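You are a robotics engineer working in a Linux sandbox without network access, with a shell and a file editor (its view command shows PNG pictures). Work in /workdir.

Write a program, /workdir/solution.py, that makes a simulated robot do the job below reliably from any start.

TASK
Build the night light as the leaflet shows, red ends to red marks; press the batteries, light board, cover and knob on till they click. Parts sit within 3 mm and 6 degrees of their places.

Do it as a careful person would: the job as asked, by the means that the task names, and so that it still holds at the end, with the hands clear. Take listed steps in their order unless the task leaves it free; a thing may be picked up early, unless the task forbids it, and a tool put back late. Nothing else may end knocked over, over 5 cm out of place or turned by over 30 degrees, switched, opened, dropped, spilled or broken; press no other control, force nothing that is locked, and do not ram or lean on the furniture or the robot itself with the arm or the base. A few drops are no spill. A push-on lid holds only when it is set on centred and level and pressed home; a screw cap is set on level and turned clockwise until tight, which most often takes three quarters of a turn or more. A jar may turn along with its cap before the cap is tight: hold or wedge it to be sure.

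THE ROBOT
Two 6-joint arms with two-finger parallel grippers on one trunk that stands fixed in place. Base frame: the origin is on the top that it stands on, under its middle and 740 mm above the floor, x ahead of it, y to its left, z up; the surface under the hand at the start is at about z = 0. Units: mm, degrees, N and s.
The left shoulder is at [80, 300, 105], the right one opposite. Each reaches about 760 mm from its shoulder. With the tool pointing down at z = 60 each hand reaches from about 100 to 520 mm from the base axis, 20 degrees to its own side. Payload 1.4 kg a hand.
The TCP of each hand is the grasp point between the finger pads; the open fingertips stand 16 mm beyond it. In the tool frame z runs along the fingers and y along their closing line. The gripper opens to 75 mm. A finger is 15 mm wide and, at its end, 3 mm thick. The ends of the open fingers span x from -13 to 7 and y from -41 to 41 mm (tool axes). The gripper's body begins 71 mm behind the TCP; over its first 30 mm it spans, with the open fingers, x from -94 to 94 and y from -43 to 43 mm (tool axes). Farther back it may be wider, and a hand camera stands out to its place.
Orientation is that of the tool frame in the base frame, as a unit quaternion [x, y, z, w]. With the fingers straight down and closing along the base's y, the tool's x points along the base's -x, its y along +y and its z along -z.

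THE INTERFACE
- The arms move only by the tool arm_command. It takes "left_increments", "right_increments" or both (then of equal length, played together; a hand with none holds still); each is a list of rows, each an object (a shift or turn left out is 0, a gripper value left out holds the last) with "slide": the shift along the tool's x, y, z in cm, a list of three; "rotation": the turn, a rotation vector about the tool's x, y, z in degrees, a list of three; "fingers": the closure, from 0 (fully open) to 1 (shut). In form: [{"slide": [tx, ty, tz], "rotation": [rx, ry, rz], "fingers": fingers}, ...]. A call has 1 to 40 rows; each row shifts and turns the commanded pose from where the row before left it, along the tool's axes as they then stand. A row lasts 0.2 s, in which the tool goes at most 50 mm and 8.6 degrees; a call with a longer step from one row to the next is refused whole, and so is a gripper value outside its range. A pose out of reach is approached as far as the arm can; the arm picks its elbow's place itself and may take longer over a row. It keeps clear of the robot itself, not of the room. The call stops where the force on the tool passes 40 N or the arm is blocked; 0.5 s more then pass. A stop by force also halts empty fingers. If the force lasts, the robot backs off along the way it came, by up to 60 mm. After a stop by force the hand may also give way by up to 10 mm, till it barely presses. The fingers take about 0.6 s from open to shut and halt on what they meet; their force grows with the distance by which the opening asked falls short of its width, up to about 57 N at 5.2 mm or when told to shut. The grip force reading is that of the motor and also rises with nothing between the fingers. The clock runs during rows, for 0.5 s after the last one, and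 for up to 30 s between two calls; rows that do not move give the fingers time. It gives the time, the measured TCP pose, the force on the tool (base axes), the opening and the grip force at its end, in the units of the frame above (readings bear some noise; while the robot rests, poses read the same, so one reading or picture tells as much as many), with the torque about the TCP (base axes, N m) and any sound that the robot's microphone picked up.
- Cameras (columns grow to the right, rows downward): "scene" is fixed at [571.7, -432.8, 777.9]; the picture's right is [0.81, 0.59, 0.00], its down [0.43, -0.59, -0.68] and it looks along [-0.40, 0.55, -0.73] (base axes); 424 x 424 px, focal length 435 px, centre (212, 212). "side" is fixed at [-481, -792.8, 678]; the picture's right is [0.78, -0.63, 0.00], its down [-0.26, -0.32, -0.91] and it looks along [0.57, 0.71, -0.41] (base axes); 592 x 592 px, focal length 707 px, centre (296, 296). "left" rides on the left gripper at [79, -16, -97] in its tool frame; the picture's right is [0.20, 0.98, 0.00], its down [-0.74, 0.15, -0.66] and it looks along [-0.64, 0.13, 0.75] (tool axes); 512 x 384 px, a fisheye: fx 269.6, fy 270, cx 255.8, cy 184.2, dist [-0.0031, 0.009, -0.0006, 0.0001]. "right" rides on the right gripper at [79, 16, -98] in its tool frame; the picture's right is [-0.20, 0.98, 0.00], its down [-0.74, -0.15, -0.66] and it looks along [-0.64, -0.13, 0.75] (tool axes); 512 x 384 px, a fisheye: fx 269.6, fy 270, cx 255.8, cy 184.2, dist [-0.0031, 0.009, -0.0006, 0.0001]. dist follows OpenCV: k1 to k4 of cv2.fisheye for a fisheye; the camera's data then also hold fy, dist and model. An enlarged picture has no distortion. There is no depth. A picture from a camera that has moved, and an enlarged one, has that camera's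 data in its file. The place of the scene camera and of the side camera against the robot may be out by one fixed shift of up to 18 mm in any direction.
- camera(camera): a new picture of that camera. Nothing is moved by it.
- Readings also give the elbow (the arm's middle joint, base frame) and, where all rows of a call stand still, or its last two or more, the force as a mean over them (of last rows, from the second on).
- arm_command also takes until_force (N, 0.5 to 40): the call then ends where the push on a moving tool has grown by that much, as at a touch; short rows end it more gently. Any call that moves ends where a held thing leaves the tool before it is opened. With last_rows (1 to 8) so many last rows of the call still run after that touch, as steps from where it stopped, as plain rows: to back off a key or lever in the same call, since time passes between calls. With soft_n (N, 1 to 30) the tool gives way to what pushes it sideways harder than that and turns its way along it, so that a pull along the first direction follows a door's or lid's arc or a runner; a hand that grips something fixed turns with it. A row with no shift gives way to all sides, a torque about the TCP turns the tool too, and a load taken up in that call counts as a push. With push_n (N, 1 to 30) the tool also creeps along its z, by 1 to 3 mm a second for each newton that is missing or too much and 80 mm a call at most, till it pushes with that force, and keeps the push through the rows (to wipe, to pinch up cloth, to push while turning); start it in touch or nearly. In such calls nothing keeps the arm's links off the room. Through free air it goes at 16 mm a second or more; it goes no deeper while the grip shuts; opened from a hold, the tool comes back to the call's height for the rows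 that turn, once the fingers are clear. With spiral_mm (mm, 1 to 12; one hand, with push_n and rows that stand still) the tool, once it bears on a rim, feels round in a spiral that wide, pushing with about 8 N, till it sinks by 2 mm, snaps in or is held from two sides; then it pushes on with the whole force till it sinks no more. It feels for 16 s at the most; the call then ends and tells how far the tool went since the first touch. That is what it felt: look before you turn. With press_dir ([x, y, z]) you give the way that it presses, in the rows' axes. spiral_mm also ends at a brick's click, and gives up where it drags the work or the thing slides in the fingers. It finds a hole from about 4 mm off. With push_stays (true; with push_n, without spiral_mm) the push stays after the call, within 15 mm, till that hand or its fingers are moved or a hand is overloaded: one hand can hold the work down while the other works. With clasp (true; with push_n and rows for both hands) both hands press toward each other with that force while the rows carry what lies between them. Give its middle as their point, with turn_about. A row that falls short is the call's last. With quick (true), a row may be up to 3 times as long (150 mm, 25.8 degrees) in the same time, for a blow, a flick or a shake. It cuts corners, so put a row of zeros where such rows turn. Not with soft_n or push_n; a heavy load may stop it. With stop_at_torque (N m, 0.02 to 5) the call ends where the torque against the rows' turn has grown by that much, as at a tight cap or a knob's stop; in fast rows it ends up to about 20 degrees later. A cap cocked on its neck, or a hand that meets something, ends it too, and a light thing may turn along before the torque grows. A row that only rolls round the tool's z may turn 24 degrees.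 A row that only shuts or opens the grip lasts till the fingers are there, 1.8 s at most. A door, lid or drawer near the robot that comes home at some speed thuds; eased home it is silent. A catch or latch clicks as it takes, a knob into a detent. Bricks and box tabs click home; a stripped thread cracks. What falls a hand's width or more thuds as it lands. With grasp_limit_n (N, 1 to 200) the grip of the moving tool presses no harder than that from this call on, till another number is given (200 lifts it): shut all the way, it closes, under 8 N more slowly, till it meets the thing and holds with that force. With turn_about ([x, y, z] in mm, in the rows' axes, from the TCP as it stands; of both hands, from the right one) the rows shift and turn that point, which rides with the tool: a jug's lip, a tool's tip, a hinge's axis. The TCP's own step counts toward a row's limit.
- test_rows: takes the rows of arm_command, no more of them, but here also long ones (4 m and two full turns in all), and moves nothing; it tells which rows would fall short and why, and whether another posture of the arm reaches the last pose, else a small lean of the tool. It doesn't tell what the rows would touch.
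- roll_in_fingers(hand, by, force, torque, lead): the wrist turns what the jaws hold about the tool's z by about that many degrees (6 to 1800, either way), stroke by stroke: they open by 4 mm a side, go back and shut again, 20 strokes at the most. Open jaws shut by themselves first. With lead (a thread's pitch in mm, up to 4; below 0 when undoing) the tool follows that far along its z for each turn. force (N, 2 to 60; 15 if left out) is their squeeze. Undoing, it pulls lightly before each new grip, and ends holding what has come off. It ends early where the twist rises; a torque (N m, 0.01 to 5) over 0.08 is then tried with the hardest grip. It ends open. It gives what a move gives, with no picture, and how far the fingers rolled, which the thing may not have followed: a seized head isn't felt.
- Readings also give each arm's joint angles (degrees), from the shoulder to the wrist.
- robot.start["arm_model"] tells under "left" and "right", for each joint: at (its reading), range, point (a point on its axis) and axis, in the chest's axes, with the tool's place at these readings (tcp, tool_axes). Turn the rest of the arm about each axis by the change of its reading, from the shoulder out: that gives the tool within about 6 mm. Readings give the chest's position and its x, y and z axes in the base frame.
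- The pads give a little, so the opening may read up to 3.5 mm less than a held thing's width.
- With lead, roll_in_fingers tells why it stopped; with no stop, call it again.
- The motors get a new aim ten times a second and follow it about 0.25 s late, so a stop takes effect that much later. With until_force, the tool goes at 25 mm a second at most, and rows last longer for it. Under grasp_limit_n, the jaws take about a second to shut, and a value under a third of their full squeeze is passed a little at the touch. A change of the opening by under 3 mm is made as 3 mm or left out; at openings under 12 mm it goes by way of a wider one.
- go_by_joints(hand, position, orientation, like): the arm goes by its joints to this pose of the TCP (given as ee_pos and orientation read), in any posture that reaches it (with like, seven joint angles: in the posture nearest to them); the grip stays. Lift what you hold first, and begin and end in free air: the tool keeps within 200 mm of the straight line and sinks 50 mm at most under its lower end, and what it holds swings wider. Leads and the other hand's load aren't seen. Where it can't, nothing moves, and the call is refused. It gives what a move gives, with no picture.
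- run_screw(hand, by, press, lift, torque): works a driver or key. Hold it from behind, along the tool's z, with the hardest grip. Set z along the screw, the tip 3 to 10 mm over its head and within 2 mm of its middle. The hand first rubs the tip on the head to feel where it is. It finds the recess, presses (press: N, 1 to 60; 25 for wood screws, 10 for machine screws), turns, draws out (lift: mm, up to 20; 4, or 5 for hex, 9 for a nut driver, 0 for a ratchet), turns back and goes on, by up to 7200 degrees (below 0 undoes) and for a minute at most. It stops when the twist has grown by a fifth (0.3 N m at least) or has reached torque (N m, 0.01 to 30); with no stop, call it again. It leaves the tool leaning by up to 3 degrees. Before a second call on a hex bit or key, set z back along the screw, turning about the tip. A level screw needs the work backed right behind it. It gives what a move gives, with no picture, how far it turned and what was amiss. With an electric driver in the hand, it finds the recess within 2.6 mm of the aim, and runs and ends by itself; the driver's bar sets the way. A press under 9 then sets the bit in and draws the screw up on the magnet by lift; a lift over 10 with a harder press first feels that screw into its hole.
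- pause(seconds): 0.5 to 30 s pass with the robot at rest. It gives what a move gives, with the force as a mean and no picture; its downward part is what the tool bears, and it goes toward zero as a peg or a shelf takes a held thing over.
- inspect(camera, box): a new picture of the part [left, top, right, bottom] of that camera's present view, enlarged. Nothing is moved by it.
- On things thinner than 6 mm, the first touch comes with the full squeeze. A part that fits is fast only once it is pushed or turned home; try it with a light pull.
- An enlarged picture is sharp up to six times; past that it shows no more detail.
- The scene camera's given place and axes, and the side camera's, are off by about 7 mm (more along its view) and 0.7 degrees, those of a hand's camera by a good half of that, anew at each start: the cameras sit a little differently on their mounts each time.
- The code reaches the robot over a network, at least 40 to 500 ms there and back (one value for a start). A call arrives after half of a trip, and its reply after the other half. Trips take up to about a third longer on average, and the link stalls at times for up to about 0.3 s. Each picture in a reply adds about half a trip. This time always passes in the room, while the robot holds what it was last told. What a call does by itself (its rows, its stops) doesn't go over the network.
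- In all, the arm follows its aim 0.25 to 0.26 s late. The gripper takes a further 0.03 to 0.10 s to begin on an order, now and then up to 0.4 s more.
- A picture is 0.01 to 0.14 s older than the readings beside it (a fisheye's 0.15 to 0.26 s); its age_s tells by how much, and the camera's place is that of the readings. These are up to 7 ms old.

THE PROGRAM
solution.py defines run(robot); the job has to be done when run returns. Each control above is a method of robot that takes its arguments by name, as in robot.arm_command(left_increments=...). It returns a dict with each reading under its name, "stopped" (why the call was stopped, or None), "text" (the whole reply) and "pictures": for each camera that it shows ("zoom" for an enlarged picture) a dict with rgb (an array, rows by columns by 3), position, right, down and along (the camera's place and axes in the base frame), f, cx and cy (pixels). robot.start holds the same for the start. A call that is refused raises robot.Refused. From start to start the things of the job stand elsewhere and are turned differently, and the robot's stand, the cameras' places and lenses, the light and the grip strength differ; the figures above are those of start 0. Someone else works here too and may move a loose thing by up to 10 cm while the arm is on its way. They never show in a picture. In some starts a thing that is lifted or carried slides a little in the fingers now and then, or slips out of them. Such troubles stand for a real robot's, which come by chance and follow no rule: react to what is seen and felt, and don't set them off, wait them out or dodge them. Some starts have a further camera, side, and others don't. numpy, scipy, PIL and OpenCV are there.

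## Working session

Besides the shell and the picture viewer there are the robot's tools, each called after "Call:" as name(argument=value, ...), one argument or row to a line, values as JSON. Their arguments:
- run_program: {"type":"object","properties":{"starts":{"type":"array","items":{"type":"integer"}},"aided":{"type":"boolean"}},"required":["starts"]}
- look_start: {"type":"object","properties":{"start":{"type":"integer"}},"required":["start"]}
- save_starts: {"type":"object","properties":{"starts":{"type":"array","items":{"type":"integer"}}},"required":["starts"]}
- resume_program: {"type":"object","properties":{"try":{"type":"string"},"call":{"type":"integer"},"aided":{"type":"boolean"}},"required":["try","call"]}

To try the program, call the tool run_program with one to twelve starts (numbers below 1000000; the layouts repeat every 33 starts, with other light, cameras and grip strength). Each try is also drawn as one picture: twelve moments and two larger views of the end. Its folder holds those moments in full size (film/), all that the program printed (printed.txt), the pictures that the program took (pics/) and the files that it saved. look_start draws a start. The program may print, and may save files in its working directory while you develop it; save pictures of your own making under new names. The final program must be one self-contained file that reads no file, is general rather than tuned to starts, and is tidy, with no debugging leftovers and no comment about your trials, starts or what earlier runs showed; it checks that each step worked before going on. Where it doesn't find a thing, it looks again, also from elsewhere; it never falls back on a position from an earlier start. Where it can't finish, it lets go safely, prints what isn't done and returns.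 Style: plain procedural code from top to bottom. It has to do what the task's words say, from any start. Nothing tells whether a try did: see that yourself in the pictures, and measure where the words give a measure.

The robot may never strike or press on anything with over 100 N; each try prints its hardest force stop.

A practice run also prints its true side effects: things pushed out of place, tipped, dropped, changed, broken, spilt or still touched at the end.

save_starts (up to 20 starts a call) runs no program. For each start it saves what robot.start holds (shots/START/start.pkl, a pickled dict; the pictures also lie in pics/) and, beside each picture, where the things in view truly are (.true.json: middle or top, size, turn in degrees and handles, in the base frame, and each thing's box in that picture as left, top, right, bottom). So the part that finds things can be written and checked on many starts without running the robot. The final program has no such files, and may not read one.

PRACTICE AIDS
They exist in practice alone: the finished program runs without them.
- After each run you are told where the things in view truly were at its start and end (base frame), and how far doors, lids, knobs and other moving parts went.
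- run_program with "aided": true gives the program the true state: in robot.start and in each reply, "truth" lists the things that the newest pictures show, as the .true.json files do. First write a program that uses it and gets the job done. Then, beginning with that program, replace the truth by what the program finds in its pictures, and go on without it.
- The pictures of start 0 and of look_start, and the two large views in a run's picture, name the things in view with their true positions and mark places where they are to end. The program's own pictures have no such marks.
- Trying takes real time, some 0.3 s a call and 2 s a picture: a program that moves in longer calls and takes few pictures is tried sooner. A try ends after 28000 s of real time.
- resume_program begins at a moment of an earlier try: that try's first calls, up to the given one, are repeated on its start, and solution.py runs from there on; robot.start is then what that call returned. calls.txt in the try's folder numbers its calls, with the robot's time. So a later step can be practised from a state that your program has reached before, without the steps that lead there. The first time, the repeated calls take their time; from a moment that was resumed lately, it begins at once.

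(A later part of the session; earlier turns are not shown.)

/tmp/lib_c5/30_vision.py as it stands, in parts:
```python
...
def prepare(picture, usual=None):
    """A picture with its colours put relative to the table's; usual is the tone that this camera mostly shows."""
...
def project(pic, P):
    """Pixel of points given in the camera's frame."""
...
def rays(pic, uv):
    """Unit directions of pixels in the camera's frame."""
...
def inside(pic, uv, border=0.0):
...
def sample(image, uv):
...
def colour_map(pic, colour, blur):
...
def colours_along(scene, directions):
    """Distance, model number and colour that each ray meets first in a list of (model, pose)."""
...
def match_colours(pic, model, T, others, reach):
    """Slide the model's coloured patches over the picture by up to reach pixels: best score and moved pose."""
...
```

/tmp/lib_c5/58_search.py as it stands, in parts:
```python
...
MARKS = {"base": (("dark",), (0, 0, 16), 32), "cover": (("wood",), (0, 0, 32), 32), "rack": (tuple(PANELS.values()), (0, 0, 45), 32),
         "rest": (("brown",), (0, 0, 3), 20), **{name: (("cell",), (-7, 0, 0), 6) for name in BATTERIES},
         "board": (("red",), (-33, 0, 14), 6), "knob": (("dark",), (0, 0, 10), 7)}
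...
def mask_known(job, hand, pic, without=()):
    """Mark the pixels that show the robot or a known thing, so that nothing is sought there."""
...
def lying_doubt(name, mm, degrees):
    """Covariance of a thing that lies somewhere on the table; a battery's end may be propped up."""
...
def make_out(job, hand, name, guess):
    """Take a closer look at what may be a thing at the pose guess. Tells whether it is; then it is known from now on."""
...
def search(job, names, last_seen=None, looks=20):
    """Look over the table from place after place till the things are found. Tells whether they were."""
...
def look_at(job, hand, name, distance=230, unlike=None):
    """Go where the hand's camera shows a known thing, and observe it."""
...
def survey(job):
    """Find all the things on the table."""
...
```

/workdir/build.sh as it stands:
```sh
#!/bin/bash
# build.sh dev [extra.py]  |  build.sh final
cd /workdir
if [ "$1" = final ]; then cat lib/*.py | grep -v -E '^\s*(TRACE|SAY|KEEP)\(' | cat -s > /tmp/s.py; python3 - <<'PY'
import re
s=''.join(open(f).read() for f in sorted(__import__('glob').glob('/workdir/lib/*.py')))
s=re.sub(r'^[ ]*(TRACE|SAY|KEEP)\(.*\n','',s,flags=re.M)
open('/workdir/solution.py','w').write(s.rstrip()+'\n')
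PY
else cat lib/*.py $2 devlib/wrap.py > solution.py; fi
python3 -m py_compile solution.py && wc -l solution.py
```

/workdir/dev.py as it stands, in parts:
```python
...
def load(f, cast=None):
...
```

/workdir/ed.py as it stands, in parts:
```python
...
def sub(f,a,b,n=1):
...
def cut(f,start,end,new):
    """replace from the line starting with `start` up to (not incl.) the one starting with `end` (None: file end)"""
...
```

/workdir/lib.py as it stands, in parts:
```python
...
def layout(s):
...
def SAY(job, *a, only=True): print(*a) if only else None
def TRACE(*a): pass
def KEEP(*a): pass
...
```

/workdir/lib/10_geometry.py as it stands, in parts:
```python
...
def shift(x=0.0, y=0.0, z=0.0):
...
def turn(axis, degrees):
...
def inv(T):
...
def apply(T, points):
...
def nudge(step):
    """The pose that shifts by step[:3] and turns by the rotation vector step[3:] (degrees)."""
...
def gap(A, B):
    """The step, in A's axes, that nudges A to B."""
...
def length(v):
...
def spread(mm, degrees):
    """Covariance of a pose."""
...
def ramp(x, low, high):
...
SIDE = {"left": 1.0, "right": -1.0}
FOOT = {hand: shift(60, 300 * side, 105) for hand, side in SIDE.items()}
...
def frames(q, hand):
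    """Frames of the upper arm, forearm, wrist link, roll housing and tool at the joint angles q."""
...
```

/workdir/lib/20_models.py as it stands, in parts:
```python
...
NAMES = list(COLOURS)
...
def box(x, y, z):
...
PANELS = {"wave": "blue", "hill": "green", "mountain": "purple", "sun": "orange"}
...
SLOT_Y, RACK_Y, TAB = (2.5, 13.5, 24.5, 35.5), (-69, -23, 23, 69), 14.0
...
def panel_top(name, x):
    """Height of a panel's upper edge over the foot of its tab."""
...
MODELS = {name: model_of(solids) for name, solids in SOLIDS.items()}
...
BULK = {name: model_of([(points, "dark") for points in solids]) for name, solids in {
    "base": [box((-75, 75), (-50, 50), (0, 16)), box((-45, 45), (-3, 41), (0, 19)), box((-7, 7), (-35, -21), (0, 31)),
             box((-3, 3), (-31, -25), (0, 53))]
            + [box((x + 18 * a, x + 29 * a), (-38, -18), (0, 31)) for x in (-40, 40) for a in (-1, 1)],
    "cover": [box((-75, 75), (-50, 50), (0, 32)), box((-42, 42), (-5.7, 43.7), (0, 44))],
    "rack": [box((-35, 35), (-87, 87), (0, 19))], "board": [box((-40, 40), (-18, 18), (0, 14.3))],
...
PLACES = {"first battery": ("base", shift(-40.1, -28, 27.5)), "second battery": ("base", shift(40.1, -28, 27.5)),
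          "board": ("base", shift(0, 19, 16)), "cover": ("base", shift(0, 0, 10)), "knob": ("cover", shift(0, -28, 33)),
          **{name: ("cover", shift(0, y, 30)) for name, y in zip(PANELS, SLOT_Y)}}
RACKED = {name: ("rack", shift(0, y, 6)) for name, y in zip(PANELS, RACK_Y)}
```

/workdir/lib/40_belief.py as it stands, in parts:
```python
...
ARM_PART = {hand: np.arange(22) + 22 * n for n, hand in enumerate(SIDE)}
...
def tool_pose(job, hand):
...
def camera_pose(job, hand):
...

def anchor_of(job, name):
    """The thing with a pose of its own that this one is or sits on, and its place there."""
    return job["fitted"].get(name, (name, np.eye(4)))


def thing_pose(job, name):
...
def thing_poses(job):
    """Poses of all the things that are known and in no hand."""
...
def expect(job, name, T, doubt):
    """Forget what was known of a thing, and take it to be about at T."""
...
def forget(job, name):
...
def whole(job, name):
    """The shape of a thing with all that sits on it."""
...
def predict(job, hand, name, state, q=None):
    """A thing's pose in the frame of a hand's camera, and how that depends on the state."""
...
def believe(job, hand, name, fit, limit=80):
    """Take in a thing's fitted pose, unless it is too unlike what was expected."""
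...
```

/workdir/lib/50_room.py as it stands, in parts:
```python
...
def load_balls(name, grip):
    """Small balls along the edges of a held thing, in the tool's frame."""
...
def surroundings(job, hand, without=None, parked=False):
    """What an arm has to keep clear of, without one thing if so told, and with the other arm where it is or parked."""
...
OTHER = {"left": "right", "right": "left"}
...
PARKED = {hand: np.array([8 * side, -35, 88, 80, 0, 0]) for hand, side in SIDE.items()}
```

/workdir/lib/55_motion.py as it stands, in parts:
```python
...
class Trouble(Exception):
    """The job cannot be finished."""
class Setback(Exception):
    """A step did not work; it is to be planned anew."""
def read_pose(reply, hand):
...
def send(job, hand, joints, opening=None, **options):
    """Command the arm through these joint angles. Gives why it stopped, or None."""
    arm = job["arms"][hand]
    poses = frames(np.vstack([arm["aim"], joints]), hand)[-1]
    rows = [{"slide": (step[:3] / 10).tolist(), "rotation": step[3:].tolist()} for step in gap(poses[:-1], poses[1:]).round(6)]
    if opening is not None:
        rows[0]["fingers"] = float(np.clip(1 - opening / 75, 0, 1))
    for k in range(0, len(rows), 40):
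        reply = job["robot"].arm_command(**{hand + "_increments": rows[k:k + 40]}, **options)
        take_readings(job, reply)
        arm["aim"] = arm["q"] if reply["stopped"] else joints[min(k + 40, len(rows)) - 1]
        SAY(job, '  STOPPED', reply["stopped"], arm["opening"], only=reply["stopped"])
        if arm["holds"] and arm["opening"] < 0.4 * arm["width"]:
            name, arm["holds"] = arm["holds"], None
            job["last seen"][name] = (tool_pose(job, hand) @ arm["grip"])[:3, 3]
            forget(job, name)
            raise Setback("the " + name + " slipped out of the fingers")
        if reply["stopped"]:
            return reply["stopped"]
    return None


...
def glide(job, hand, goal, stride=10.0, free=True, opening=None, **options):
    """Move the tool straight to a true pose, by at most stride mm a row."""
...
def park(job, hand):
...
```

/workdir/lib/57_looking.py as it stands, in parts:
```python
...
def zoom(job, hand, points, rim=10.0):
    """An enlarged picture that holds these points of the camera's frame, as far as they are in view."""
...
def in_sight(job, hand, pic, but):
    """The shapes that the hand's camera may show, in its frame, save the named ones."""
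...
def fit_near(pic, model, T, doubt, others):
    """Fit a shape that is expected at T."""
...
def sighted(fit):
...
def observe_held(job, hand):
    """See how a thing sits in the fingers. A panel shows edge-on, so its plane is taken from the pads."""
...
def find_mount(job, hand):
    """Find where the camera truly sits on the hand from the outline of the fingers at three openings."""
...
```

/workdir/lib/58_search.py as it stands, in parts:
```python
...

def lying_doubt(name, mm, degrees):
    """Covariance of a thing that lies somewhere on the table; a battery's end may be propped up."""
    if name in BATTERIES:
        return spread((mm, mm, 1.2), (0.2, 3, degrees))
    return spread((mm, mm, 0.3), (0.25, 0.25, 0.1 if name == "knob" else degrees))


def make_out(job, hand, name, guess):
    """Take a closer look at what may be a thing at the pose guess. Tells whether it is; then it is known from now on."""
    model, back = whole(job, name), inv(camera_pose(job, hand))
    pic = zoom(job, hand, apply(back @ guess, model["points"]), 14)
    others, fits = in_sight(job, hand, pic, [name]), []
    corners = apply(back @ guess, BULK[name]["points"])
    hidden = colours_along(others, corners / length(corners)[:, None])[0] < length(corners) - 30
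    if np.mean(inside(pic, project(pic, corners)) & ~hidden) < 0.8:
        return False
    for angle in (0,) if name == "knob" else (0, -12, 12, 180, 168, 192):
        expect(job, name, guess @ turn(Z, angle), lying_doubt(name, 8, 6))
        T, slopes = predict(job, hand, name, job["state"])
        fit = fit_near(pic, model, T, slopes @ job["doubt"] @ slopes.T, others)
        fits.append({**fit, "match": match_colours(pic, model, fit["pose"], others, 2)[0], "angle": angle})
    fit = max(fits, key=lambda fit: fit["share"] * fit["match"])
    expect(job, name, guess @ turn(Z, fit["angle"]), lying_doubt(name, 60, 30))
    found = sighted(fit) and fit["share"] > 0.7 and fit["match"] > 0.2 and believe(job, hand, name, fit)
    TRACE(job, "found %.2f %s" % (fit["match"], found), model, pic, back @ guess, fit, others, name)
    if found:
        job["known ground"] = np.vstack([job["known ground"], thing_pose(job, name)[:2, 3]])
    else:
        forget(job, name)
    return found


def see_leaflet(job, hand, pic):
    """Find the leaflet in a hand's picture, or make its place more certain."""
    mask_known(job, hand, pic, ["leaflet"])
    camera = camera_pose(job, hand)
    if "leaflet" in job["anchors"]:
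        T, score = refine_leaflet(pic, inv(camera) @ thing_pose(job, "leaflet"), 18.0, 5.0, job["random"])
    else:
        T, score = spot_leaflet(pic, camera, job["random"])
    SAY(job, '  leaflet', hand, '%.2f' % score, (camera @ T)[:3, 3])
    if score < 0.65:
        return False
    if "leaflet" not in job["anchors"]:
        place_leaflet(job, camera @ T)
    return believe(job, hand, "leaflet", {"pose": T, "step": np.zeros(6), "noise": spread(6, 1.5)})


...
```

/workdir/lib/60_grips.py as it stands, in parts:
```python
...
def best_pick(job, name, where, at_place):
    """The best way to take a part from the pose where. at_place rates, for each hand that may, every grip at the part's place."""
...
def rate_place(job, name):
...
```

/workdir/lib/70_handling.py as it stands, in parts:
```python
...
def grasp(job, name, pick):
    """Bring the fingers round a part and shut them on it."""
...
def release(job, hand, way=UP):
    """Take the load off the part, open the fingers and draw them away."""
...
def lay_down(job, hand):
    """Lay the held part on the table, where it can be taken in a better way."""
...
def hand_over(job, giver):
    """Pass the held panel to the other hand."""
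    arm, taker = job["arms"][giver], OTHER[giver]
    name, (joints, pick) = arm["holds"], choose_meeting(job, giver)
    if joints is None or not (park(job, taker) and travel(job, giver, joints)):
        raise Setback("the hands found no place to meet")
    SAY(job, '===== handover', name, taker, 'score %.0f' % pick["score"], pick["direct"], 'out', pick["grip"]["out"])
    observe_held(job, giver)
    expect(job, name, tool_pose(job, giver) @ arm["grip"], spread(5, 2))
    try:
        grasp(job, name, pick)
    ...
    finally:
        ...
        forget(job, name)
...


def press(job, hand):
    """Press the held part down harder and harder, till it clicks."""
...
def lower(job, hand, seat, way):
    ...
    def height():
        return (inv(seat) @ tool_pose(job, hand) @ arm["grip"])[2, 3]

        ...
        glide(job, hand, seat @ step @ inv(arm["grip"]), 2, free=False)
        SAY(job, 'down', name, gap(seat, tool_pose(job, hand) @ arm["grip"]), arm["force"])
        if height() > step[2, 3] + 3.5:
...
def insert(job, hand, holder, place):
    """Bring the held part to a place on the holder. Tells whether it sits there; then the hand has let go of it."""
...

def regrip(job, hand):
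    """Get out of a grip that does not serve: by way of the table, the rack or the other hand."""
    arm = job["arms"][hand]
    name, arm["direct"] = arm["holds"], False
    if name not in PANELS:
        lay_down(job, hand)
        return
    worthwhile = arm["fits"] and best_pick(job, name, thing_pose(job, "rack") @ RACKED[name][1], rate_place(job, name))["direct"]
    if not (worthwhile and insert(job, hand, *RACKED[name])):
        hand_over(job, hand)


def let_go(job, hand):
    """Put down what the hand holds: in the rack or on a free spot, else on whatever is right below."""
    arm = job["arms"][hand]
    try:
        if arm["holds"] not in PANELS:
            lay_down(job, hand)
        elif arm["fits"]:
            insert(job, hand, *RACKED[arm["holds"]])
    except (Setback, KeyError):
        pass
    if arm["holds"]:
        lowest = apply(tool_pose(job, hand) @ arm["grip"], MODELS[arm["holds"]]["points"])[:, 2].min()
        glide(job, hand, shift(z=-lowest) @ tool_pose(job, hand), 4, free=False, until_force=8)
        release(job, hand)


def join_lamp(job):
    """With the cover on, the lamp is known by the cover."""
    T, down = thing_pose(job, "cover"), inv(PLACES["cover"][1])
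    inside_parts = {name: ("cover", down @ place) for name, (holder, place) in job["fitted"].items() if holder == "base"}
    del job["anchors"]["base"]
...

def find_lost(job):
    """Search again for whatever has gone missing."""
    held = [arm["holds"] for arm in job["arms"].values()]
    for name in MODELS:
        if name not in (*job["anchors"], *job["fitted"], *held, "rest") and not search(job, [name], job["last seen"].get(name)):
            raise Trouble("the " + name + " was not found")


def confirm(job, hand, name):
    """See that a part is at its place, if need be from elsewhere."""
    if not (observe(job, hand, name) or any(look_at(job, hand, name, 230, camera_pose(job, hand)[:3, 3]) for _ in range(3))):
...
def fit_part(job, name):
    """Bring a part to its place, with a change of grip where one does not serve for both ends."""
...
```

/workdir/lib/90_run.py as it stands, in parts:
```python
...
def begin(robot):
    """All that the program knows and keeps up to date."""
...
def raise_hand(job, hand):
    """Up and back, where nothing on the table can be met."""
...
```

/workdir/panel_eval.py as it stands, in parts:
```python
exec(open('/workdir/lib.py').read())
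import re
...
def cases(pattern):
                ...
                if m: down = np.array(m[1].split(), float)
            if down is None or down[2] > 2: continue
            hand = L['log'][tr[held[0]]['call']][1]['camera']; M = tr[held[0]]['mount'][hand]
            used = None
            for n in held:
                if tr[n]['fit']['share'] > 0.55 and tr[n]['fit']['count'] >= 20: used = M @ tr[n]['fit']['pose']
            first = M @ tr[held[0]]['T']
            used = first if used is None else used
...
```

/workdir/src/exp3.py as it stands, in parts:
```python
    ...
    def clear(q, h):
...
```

```bash
cd /workdir && cat > /tmp/e3.py <<'EOF'
import sys; sys.path.insert(0, '/workdir')
from ed import *
sub('40', '''def anchor_of(job, name):''', '''def held_pose(job, hand):
    return tool_pose(job, hand) @ job["arms"][hand]["grip"]


def anchor_of(job, name):''')
sub('55', '(tool_pose(job, hand) @ arm["grip"])[:3, 3]', 'held_pose(job, hand)[:3, 3]')
cut('70', '    expect(job, name, tool_pose(job, giver) @ arm["grip"], spread(5, 2))', 'def press(', '''    expect(job, name, held_pose(job, giver), spread(5, 2))
    try:
        grasp(job, name, pick)
        release(job, giver, -tool_pose(job, giver)[:3, 2])
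    finally:
        keeper = giver if arm["holds"] else taker
        expect(job, name, held_pose(job, keeper), spread(5, 2))
        park(job, OTHER[keeper])
        forget(job, name)
    observe_held(job, taker)


''')
sub('70', '(inv(seat) @ tool_pose(job, hand) @ arm["grip"])[2, 3]', '(inv(seat) @ held_pose(job, hand))[2, 3]')
sub('70', 'gap(seat, tool_pose(job, hand) @ arm["grip"])', 'gap(seat, held_pose(job, hand))')
cut('70', 'def regrip', 'def join_lamp', '''def regrip(job, hand):
    """Get out of a grip that does not serve: by way of the table, the rack or the other hand."""
    arm = job["arms"][hand]
    name, arm["direct"] = arm["holds"], False
    if name not in PANELS:
        lay_down(job, hand)
        return
    if arm["fits"] and "rack" in job["anchors"]:
        pick = best_pick(job, name, thing_pose(job, "rack") @ RACKED[name][1], rate_place(job, name))
        if pick["direct"] and insert(job, hand, *RACKED[name]):
            return
    hand_over(job, hand)


def let_go(job, hand):
    """Put down what the hand holds: on a free spot or in the rack, else gently on whatever is right below."""
    arm = job["arms"][hand]
    name = arm["holds"]
    try:
        if name not in PANELS and PLACES[name][0] in thing_poses(job):
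            lay_down(job, hand)
        elif name in PANELS and arm["fits"] and "rack" in job["anchors"]:
            insert(job, hand, *RACKED[name])
    except Setback as setback:
        print("While putting down:", setback)
    if arm["holds"]:
        lowest = apply(held_pose(job, hand), MODELS[name]["points"])[:, 2].min()
        glide(job, hand, shift(z=-lowest) @ tool_pose(job, hand), 4, free=False, until_force=8)
        release(job, hand)


''')
cut('70', 'def find_lost', 'def confirm', '''def find_lost(job):
    """Search again for whatever has gone missing and is still needed."""
    held = [arm["holds"] for arm in job["arms"].values()]
    needless = ["rest"] if any(holder == "rack" for holder, _ in job["fitted"].values()) else ["rest", "rack"]
    for name in MODELS:
        if name not in (*job["anchors"], *job["fitted"], *held, *needless) and not search(job, [name], job["last seen"].get(name)):
            raise Trouble("the " + name + " was not found")


''')

# ---- search
sub('58', '''def lying_doubt(name, mm, degrees):
    """Covariance of a thing that lies somewhere on the table; a battery's end may be propped up."""
''', '''def lying_doubt(name, mm, degrees):
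    """Covariance of a thing that lies somewhere on the table; a battery's end may be propped up, and a panel may lean."""
    if name in PANELS:
        return spread(mm, degrees)
''')
cut('58', 'def make_out', '    if found:', '''def make_out(job, hand, name, guesses):
    """Take a closer look at what may be a thing at one of these poses. Tells whether it is; then it is known from now on."""
    model, back = whole(job, name), inv(camera_pose(job, hand))
    pic = zoom(job, hand, apply(back @ guesses[0], model["points"]), 14)
    others, fits = in_sight(job, hand, pic, [name]), []
    corners = apply(back @ guesses[0], BULK[name]["points"])
    hidden = colours_along(others, corners / length(corners)[:, None])[0] < length(corners) - 30
    if np.mean(inside(pic, project(pic, corners)) & ~hidden) < (0.5 if name in PANELS else 0.8):
        return False
    for guess in guesses:
        expect(job, name, guess, lying_doubt(name, 8, 6))
        T, slopes = predict(job, hand, name, job["state"])
        fit = fit_near(pic, model, T, slopes @ job["doubt"] @ slopes.T, others)
        fits.append({**fit, "match": match_colours(pic, model, fit["pose"], others, 2)[0], "guess": guess})
    fit = max(fits, key=lambda fit: fit["share"] * fit["match"])
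    expect(job, name, fit["guess"], lying_doubt(name, 60, 30))
    found = sighted(fit) and fit["share"] > 0.7 and fit["match"] > 0.2 and believe(job, hand, name, fit)
    TRACE(job, "found %.2f %s" % (fit["match"], found), model, pic, back @ fit["guess"], fit, others, name)
''')
sub('58', '''def see_leaflet(''', '''def spot_panel(job, hand, pic, name):
    """Poses, however tilted, at which a picture seems to show a fallen panel, best first."""
    camera, random, corners = camera_pose(job, hand), job["random"], BULK[name]["points"]
    mask_known(job, hand, pic, [other for other in MODELS if other != "leaflet"])
    grid = np.stack(np.meshgrid(*(np.arange(0, n, 4) for n in pic["size"])), -1)
    depth = colours_along(in_sight(job, hand, pic, [name]), rays(pic, grid).reshape(-1, 3))[0]
    depth = np.minimum(depth, 2000).reshape(grid.shape[:2]).astype(np.float32)
    evidence = (2 * colour_map(pic, NAMES.index(PANELS[name]), 1) - 1) * pic["open"]
    face = box(np.arange(-56, 57, 8), (0,), np.arange(3, 128, 8))
    face = face[(face[:, 2] < panel_top(name, face[:, 0])) & ((face[:, 2] > TAB) | (np.abs(face[:, 0]) < 30))]

    def scores(poses):
        P = apply(inv(camera) @ poses, face)
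        uv, far, lowest = project(pic, P), length(P), apply(poses, corners)[..., 2].min(1)
        facing = np.abs(np.sum(P * (poses[:, None, :3, 1] @ camera[:3, :3]), -1)) / far + 0.05
        shown = inside(pic, uv) & (sample(depth, uv / 4) > far - 6)
        agreement = np.mean(shown * sample(evidence, uv) * facing * (300 / far) ** 2, 1)
        return agreement * ramp(lowest, -25, -3) * ramp(lowest, 300, 0)

    weights, count = np.maximum(sample(cv2.blur(evidence, (5, 5)), grid), 0).ravel().astype(float) ** 3, 4000
    if weights.sum() < 4:
        return []
    tilts = np.where(random.random(count) < 0.3, 90, random.uniform(0, 90, count))
    poses = turn(Z, random.uniform(-180, 180, count)) @ turn(X, tilts) @ turn(Y, random.uniform(-180, 180, count) * random.integers(0, 2, count))
    poses = poses @ shift(*-face[random.integers(len(face), size=count)].T)
    heights = random.choice((0, 0, 6, 19, 42), count) - apply(poses, corners)[..., 2].min(1)
    directions = rays(pic, grid.reshape(-1, 2)[random.choice(len(weights), count, p=weights / weights.sum())]) @ camera[:3, :3].T
    poses = shift(*(camera[:3, 3] + directions * ((heights - camera[2, 3]) / np.minimum(directions[:, 2], -0.05))[:, None]).T) @ poses
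    first, middle, found = scores(poses), shift(*face.mean(0)), []
    for _ in range(4):
        best = poses[np.argsort(-first)[:4]]
        for n in range(12):
            steps = nudge(random.normal(0, 1, (150, 6)) * np.repeat((7, 9), 3) * 0.8 ** n)
            best = np.vstack([best[:1], best[random.integers(len(best), size=150)] @ middle @ steps @ inv(middle)])
            best = best[np.argsort(-scores(best))[:8]]
        found.append((scores(best)[0], best[0]))
        first[np.abs(poses[:, :3, 1] @ poses[first.argmax(), :3, 1]) > 0.9] = -1
    SAY(job, '  panel', name, [(round(float(s), 2), T[:3, 3].round(), T[:3, 1].round(2)) for s, T in found])
    return [T for score, T in sorted(found, key=lambda match: -match[0]) if score > 0.1]


def see_panel(job, hand, pic, name):
    """Find a fallen panel in a hand's picture, and make sure of its pose from elsewhere."""
    guesses = spot_panel(job, hand, pic, name)
    if guesses and make_out(job, hand, name, guesses):
        if not any(look_at(job, hand, name, 230, camera_pose(job, hand)[:3, 3]) for _ in range(2)):
            forget(job, name)


def see_leaflet(''')
sub('58', '''                continue
            mask_known(job, hand, pic)
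''', '''                continue
            if name in PANELS:
                see_panel(job, hand, pic, name)
                continue
            mask_known(job, hand, pic, ["rest"])
''')
sub('58', '''make_out(job, hand, name, guess):
                    break''', '''make_out(job, hand, name, guess @ turn(Z, (0,) if name == "knob" else (0, -12, 12, 180, 168, 192))):
                    break''')
EOF
python3 /tmp/e3.py && cat > devlib/exp5.py <<'EOF'


# ---------------------------------------------------------------- drop harness (practice only): panels only, each let fall once
DROP = {'armed': None, 'from': None, 'after': 0}
plain_send = send
def send(job, hand, joints, opening=None, **options):
    arm = job['arms'][hand]
    if arm['holds'] and arm['holds'] == DROP['armed']:
        joints = np.array(joints)
        P = frames(np.vstack([arm['aim'], joints]), hand)[-1][:, :3, 3]
        gone = np.cumsum(length(np.diff(P, axis=0)))
        if gone[-1] > DROP['after']:
            k = int(np.argmax(gone > DROP['after'])); name = arm['holds']; DROP['armed'] = None
            if k: plain_send(job, hand, joints[:k])
            arm['holds'] = None
            rest = joints[k:k + 3]
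            plain_send(job, hand, rest, 14)
            job['last seen'][name] = held_pose(job, hand)[:3, 3]
            SAY(job, 'DROPPED', name, held_pose(job, hand)[:3, 3])
            raise Setback('test drop')
        DROP['after'] -= gone[-1]
    return plain_send(job, hand, joints, opening, **options)
def run(robot):
    job = begin(robot)
    rnd = np.random.default_rng(int(abs(robot.start['left_ee_pos'][0] * 1000 + robot.start['right_ee_pos'][2] * 77)))
    for hand in SIDE:
        raise_hand(job, hand); find_mount(job, hand)
    survey(job)
    KEEP(job, 'surveyed')
    for name in PANELS:
        DROP.update(armed=name, after=rnd.uniform(15, 150))
        try:
            fit_part(job, name); print('fitted', name)
        except Trouble as trouble:
            print('Stopped:', trouble); SAY(job, 'TROUBLE', trouble); KEEP(job, 'trouble')
            for hand, arm in job['arms'].items():
                if arm['holds']: let_go(job, hand)
            break
    for hand in SIDE: park(job, hand)
EOF
cat plan_test.py; python3 -c "exec(open('lib.py').read())"
```

```text
"""Monte-Carlo of the planner and the routes on the 33 layouts."""
from lib import *
def SAY(*a,**k): pass
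def make_job(s, seed):
    rng=np.random.default_rng(seed*100+s); st=pickle.load(open(f'shots/{s}/start.pkl','rb')); L=layout(s)
    job={'arms':{h:{'q':PARKED[h],'holds':None,'opening':75} for h in SIDE},'random':rng,'anchors':{},'fitted':{n:('rack',shift(0,y,6)) for n,y in zip(PANELS,RACK_Y)},
         'state':np.zeros(44+6*len(MODELS)),'doubt':np.zeros((44+6*len(MODELS),)*2)}
    if seed:
        for h in SIDE: job['state'][ARM_PART[h][:6]]=rng.normal(0,1,6)*[1.5,1.5,1.5,2.5,2.5,2.5]
    for n,T in L.items():
        if n not in PANELS: job['anchors'][n]=T
    for n in ['leaflet',*MARKS]:
        if n not in L: job['anchors'][n]=shift(1200,0,0)
    job['known ground']=np.vstack([[T[:2,3] for h in SIDE for T in (FOOT[h],FOOT[h]@shift(-70,-30*SIDE[h]))],[st[h+'_ee_pos'][:2] for h in SIDE],[T[:2,3] for n,T in L.items()]])
    job['s']=s
    return job
def go(job,hand,T,opening):
    arm=job['arms'][hand]; q=true_joints(arm_errors(job,hand),T,hand); arm['opening']=opening
    for k in range(3):
        r=route(job,hand,q,arm_balls(job,hand),surroundings(job,hand))
        if r: break
    if not r: pickle.dump((job,hand,q),open('/tmp/noway_%d.pkl'%job['s'],'wb'))
    arm['q']=q
    return '' if r else '!'
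def sim(s,seed):
    job=make_job(s,seed); out=[]
    for name in PLACES:
        o=''
        for leg in range(3):
            at=rate_place(job,name); where=thing_pose(job,name); p=best_pick(job,name,where,at)
            if p['score']<UNFIT/2: o+='**NOPICK'; break
            hand=p['hand']; arm=job['arms'][hand]; job['arms'][OTHER[hand]]['q']=PARKED[OTHER[hand]]
            o+=go(job,hand,shift(z=RISE[name]+p['lift'])@where@p['turn']@p['grip']['tool'],min(75,p['grip']['width']+16))
            forget(job,name); arm['holds']=name; arm['grip']=inv(p['grip']['tool'])
            if p['direct']:
                (sc,),(like,),_=rate_grips(job,hand,name,place_of(job,name),[p['grip']],'fit')
                o+='%s%d'%(hand[0],p['score'])+('' if p['score']>80 else '(%d,%d,%d)'%(p['score']-sc+p['grip']['cost'],sc,np.degrees(np.arccos(-p['grip']['tool'][2,2]))))+''+go(job,hand,shift(z=RISE[name])@place_of(job,name)@like@p['grip']['tool'],p['grip']['width']); break
            if name in PANELS: o+='**REGRIP(%d,%d)'%(at['left'].max(),at['right'].max()); break
            T,like=choose_halt(job,hand,name,p['grip'])
            if T is None: o+='**NOHALT'; break
            o+=hand[0]+go(job,hand,shift(z=RISE[name])@T@like@p['grip']['tool'],p['grip']['width'])+'>'; arm['holds']=None; job['anchors'][name]=T
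        for a in job['arms'].values(): a['holds']=None
        forget(job,name); job['fitted'][name]=PLACES[name]
        if name=='cover':
            job['anchors']['cover']=thing_pose(job,'cover'); del job['fitted']['cover']
        out.append(o)
    return out
if __name__=='__main__':
    seed=int(sys.argv[1])
    for s in ([int(a) for a in sys.argv[2:]] or range(33)):
        t=time.time(); print('%2d'%s,' '.join('%-7s'%o for o in sim(s,seed)),'%.0fs'%(time.time()-t),flush=True)
```

```bash
cd /workdir && cat > flow_test.py <<'EOF'
"""Runs fit_part with a kinematic stand-in for the robot. flow_test.py MODE SEED starts..   MODE = all | flat | lean"""
exec(open('/workdir/lib.py').read())
from multiprocessing import Pool
OUT = []
def SAY(job, *a, only=True):
    if a[0] == '=====': OUT.append('%s:%s%s%s' % (a[1][:3], a[2][0], a[3][6:], '' if a[4] else '~'))
    if a[0] == '===== handover': OUT.append('H%s%s%s' % (a[2][0], a[3][6:], '' if a[4] else '~'))
    if a[0] == 'SETBACK': OUT.append('[%s]' % a[1])
    if a[0] == 'try' and a[1] in PANELS: OUT.append('' if a[2] == 'cover' and a[4] == 5 else '(%s%d)' % (a[2], a[4]))
_print = print
def print(*a, **k): pass
WIDTH = [0]
def send(job, hand, joints, opening=None, **options):
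    arm = job['arms'][hand]; arm['aim'] = np.array(joints[-1]); arm['q'] = arm['aim'] - 0.17 * np.clip((arm['aim'] - arm['q']) / 0.25, -1, 1)
    if opening is not None: arm['opening'] = opening or WIDTH[0]
real_grasp = grasp
def grasp(job, name, pick): WIDTH[0] = pick['grip']['width']; real_grasp(job, name, pick)
def observe(job, hand, name): job['doubt'][:] = 0; return True
def observe_held(*a): pass
def press(job, hand): job['clicks'] += 1
class Fake: Refused = ZeroDivisionError
def make_job(s, seed):
    rng = np.random.default_rng(seed * 100 + s); st = pickle.load(open(f'shots/{s}/start.pkl', 'rb')); L = layout(s)
    job = {'robot': Fake, 'clicks': 0, 'last seen': {}, 'random': rng, 'anchors': {}, 'fitted': dict(RACKED), 'state': np.zeros(44 + 6 * len(MODELS)), 'doubt': np.zeros((44 + 6 * len(MODELS),) * 2), 'arms': {}}
    for h in SIDE:
        p = st['pictures'].get(h) or pickle.load(open('shots/0/start.pkl', 'rb'))['pictures'][h]; lens = prepare(p)
        m = inv(read_pose(st if h in st['pictures'] else pickle.load(open('shots/0/start.pkl', 'rb')), h)) @ lens['camera']
        job['arms'][h] = {'q': PARKED[h] * 1.0, 'aim': PARKED[h] * 1.0, 'holds': None, 'opening': 75, 'droop': np.zeros(6), 'force': 0, 'lens': lens, 'mount': m}
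        if seed: job['state'][ARM_PART[h][:6]] = rng.normal(0, 1, 6) * [1.5, 1.5, 1.5, 2.5, 2.5, 2.5]
    for n, T in L.items():
        if n not in PANELS: job['anchors'][n] = T
    for n in ['leaflet', *MARKS]:
        if n not in L: job['anchors'][n] = shift(1200, 0, 0)
    job['known ground'] = np.vstack([[T[:2, 3] for h in SIDE for T in (FOOT[h], FOOT[h] @ shift(-70, -30 * SIDE[h]))], [st[h + '_ee_pos'][:2] for h in SIDE], [T[:2, 3] for n, T in L.items()]])
    return job
def sim(a):
    mode, seed, s = a
    job = make_job(s, seed); OUT.clear(); t = time.time(); rng = job['random']
    names = list(PLACES)
    if mode != 'all':
        k = 5 + rng.integers(4)
        for n in names[:k]:
            forget(job, n); job['fitted'][n] = PLACES[n]
            if n == 'cover': join_lamp(job)
        name = names[k]; names = [name]; R = thing_pose(job, 'rack')
        for _ in range(200):
            if mode == 'flat': T = R @ shift(rng.normal(0, 50), RACKED[name][1][1, 3] + rng.normal(0, 60), 2) @ turn(Z, rng.normal(0, 25)) @ turn(X, rng.choice([-90, 90]))
            else: T = R @ shift(rng.normal(0, 30), RACKED[name][1][1, 3] + rng.normal(0, 30), rng.choice([2, 8])) @ turn(Z, rng.normal(0, 15)) @ turn(X, rng.uniform(-65, 65))
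            forget(job, name); room = surroundings(job, 'left'); P = apply(T, np.vstack([load_balls(name, np.eye(4))[:, :3]]))
            free = np.maximum.reduceat(P @ room['planes'][:, :3].T + room['planes'][:, 3], room['first'], axis=1).min()
            if mode == 'flat' and free < 0 and rng.random() < 0.2:
                T = shift(z=19) @ T; free = np.maximum.reduceat((P + (0, 0, 19.2)) @ room['planes'][:, :3].T + room['planes'][:, 3], room['first'], axis=1).min()
            if free > 0: break
        expect(job, name, T, spread(0, 0)); OUT.append('d=%d z=%d tilt=%d' % (min(length(T[:2, 3] - FOOT[h][:2, 3]) for h in SIDE), T[2, 3], np.degrees(np.arcsin(abs(T[2, 1])))))
    try:
        for name in names: fit_part(job, name)
    except Trouble as e: OUT.append('**' + str(e))
    _print('%2d' % s, ' '.join(o for o in OUT if o)[:260], '%.0fs' % (time.time() - t), flush=True)
if __name__ == '__main__':
    with Pool(2) as p: p.map(sim, [(sys.argv[1], int(sys.argv[2]), s) for s in ([int(a) for a in sys.argv[3:]] or range(33))], 1)
EOF
export OMP_NUM_THREADS=1; time timeout 560 python3 flow_test.py flat 1 2>&1 | tail -50
```

```text
 0 d=328 z=21 tilt=90 hil:r-230~ Hl136 5s
 1 d=188 z=2 tilt=90 wav:l-202~ Hr125 6s
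 2 d=318 z=2 tilt=90 sun:l-194~ Hr120 7s
 3 d=360 z=21 tilt=90 wav:r-224~ Hl144 8s
 5 d=97 z=2 tilt=90 wav:l-927 **no hand can take the wave 1s
 6 d=217 z=21 tilt=90 hil:r-202~ Hl136 5s
 4 d=326 z=21 tilt=90 sun:r-187~ Hl138 8s
 8 d=448 z=2 tilt=90 hil:r-205~ Hl77 5s
 7 d=440 z=2 tilt=90 mou:r-202~ Hl146 6s
 9 d=277 z=21 tilt=90 hil:r-256~ Hl119 5s
11 d=263 z=21 tilt=90 sun:r-202~ Hl84 9s
10 d=346 z=21 tilt=90 sun:l-187~ Hr-162~ Hl141 19s
12 d=321 z=21 tilt=90 sun:r-187~ Hl109 8s
13 d=271 z=21 tilt=90 mou:r-226~ Hl121 6s
14 d=317 z=2 tilt=90 sun:r-198~ Hl125 9s
15 d=322 z=21 tilt=90 sun:l-202~ Hr15 (cover3) 7s
16 d=233 z=2 tilt=90 wav:r-198~ Hl112 6s
17 d=155 z=2 tilt=90 sun:r-194~ Hl108 8s
18 d=314 z=2 tilt=90 mou:r-198~ Hl134 5s
20 d=268 z=21 tilt=90 mou:r-936 **no hand can take the mountain 0s
19 d=261 z=21 tilt=90 mou:r-205~ Hl141 5s
22 d=178 z=2 tilt=90 hil:r-195~ Hl95 6s
21 d=201 z=2 tilt=90 wav:r-211~ Hl137 8s
24 d=346 z=21 tilt=90 mou:l-212~ Hr75 5s
23 d=228 z=21 tilt=90 wav:r-205~ Hl134 6s
26 d=75 z=2 tilt=90 wav:l-927 **no hand can take the wave 1s
27 d=418 z=2 tilt=90 hil:r-938 **no hand can take the hill 0s
28 d=217 z=2 tilt=90 hil:l-194~ Hr109 5s
25 d=195 z=21 tilt=90 wav:r-187~ Hl146 7s
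29 d=518 z=2 tilt=90 mou:l-939 **no hand can take the mountain 1s
31 d=295 z=2 tilt=90 wav:r-234~ Hl114 6s
30 d=198 z=21 tilt=90 wav:r-187~ Hl146 7s
32 d=119 z=2 tilt=90 wav:r-927 **no hand can take the wave 1s
real	1m37.194s
user	2m48.445s
sys	0m21.280s
```

```bash
cd /workdir && export OMP_NUM_THREADS=1; (timeout 280 python3 flow_test.py all 1 2>&1 | sort -n | cut -c1-200); (timeout 250 python3 flow_test.py lean 1 2>&1 | sort -n| cut -c1-150)
```

```text
 0 fir:l128 sec:l130 boa:l-62~ boa:l132 cov:l144 kno:l146 wav:l140 hil:r136 mou:l123 sun:l125 16s
 1 fir:l132 sec:l124 boa:l132 cov:l146 kno:l146 wav:l140 hil:l136 mou:l134 sun:r120 10s
 2 fir:l119 sec:l128 boa:l124 cov:l146 kno:l138 wav:l140 hil:l133 mou:r119 sun:r120 9s
 3 fir:l-18~ fir:l130 sec:l-5~ sec:l144 boa:l112 cov:l3~ cov:l144 kno:l146 wav:l140 hil:l130 mou:l121 sun:l99 16s
 4 fir:l131 sec:l100 boa:l3~ boa:r132 cov:l146 kno:l146 wav:r140 hil:l125 mou:l123 sun:l125 19s
 5 fir:l139 sec:l146 boa:l130 cov:l137 kno:l146 wav:l140 hil:l127 mou:l86 sun:l86 12s
 6 fir:l87 sec:r142 boa:r128 cov:l146 kno:l146 wav:l127 hil:r127 mou:r120 sun:r125 13s
 7 fir:l146 sec:l146 boa:l132 cov:l146 kno:l146 wav:l140 hil:l130 mou:l123 sun:l130 12s
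 8 fir:l81 sec:r146 boa:r132 cov:r146 kno:r138 wav:r140 hil:r133 mou:r123 sun:r141 10s
 9 fir:l3~ fir:r144 sec:r134 boa:l1~ boa:r133 cov:r146 kno:l134 wav:r140 hil:r136 mou:r131 sun:r126 18s
10 fir:l134 sec:l146 boa:l3~ boa:l132 cov:l125 kno:l146 wav:l140 hil:l136 mou:l123 sun:l141 12s
11 fir:l146 sec:l128 boa:l133 cov:l146 kno:l146 wav:r140 hil:r133 mou:r123 sun:r133 12s
12 fir:l134 sec:r79 boa:r132 cov:r146 kno:r146 wav:r140 hil:r136 mou:r134 sun:r135 11s
13 fir:l130 sec:r146 boa:l-2~ boa:r128 cov:r144 kno:r138 wav:r140 hil:r136 mou:r132 sun:r141 16s
14 fir:r143 sec:r141 boa:r132 cov:r144 kno:l138 wav:r140 hil:r136 mou:r120 sun:r116 12s
15 fir:l-76~ fir:l144 sec:l134 boa:l-61~ boa:l132 cov:l144 kno:l146 wav:l140 hil:l130 mou:l123 sun:l134 14s
16 fir:l133 sec:l-7~ sec:l146 boa:r126 cov:l146 kno:l146 wav:r140 hil:l119 mou:l109 sun:l94 15s
17 fir:l3~ fir:r146 sec:l3~ sec:r144 boa:r132 cov:r146 kno:l125 wav:r140 hil:r136 mou:r126 sun:r112 19s
18 fir:l137 sec:l130 boa:l-9~ boa:l130 cov:l138 kno:l142 wav:l138 hil:l127 mou:l97 sun:l57 10s
19 fir:l114 sec:l133 boa:r130 cov:l144 kno:l146 wav:r140 hil:r134 mou:r126 sun:l108 11s
20 fir:r141 sec:l120 boa:l100 cov:r146 kno:r144 wav:r140 hil:r136 mou:r128 sun:r115 10s
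21 fir:r143 sec:l141 boa:r132 cov:r144 kno:l146 wav:r140 hil:r136 mou:r123 sun:r101 11s
22 fir:r146 sec:r92 boa:r84 cov:r146 kno:r146 wav:r140 hil:r136 mou:r124 sun:r141 11s
23 fir:l140 sec:r135 boa:r130 cov:r146 kno:r146 wav:r140 hil:r136 mou:r124 sun:r129 12s
24 fir:l118 sec:l146 boa:l90 cov:l146 kno:l146 wav:l140 hil:l130 mou:r103 sun:r106 8s
25 fir:l105 sec:l146 boa:l132 cov:l141 kno:l146 wav:r140 hil:r130 mou:r123 sun:r134 11s
26 fir:l146 sec:l141 boa:l132 cov:l146 kno:l146 wav:r140 hil:r130 mou:r122 sun:r138 12s
27 fir:r126 sec:l134 boa:r-2~ boa:r133 cov:l102 kno:r141 wav:r140 hil:r135 mou:r129 sun:r115 16s
28 fir:l3~ fir:l134 sec:l115 boa:l132 cov:l146 kno:l146 wav:l140 hil:l130 mou:l123 sun:l138 18s
29 fir:l134 sec:r146 boa:r130 cov:r146 kno:r146 wav:r140 hil:r133 mou:r102 sun:l76 13s
30 fir:l130 sec:r116 boa:l125 cov:r120 kno:l146 wav:r140 hil:r136 mou:r112 sun:r94 11s
31 fir:l118 sec:l62 boa:l128 cov:l146 kno:l146 wav:l140 hil:l135 mou:l123 sun:l134 10s
32 fir:l84 sec:l132 boa:l130 cov:l144 kno:l146 wav:r140 hil:r133 mou:l123 sun:r134 12s
 0 d=238 z=8 tilt=28 hil:l136 2s
 1 d=228 z=8 tilt=16 wav:l133 1s
 2 d=312 z=8 tilt=9 sun:r120 2s
 3 d=298 z=2 tilt=32 wav:l-210~ Hr-36 5s
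 4 d=306 z=8 tilt=17 sun:l108 1s
 5 d=167 z=2 tilt=5 wav:l144 1s
 6 d=207 z=2 tilt=42 hil:l127 1s
 7 d=444 z=8 tilt=26 mou:l114 1s
 8 d=400 z=8 tilt=9 hil:r136 1s
 9 d=304 z=8 tilt=64 hil:r-938 **no hand can take the hill 1s
10 d=351 z=2 tilt=16 sun:l141 2s
11 d=354 z=8 tilt=50 sun:r137 2s
12 d=331 z=8 tilt=57 sun:r-187~ Hl109 12s
13 d=185 z=8 tilt=24 mou:r83 1s
14 d=303 z=2 tilt=51 sun:r-199~ Hl125 8s
15 d=350 z=2 tilt=34 sun:l138 2s
16 d=201 z=8 tilt=64 wav:r-199~ Hl47 7s
17 d=316 z=2 tilt=40 sun:r-206~ Hl108 8s
18 d=257 z=8 tilt=60 mou:l134 1s
19 d=414 z=8 tilt=3 mou:r91 2s
20 d=242 z=2 tilt=47 mou:r132 2s
21 d=205 z=2 tilt=4 wav:r146 2s
22 d=141 z=2 tilt=11 hil:r136 1s
23 d=258 z=8 tilt=34 wav:r71 4s
24 d=391 z=2 tilt=55 mou:r35 1s
25 d=170 z=2 tilt=52 wav:l135 1s
26 d=141 z=2 tilt=52 wav:l101 1s
27 d=179 z=8 tilt=21 hil:r135 1s
28 d=222 z=8 tilt=22 hil:l118 1s
29 d=518 z=2 tilt=16 mou:r100 1s
30 d=268 z=8 tilt=2 wav:r146 1s
31 d=300 z=8 tilt=50 wav:l-927 **no hand can take the wave 1s
32 d=88 z=8 tilt=49 wav:r-927 **no hand can take the wave 1s
```

```bash
cd /workdir && ./build.sh dev devlib/exp5.py
```

```text
2092 solution.py
```

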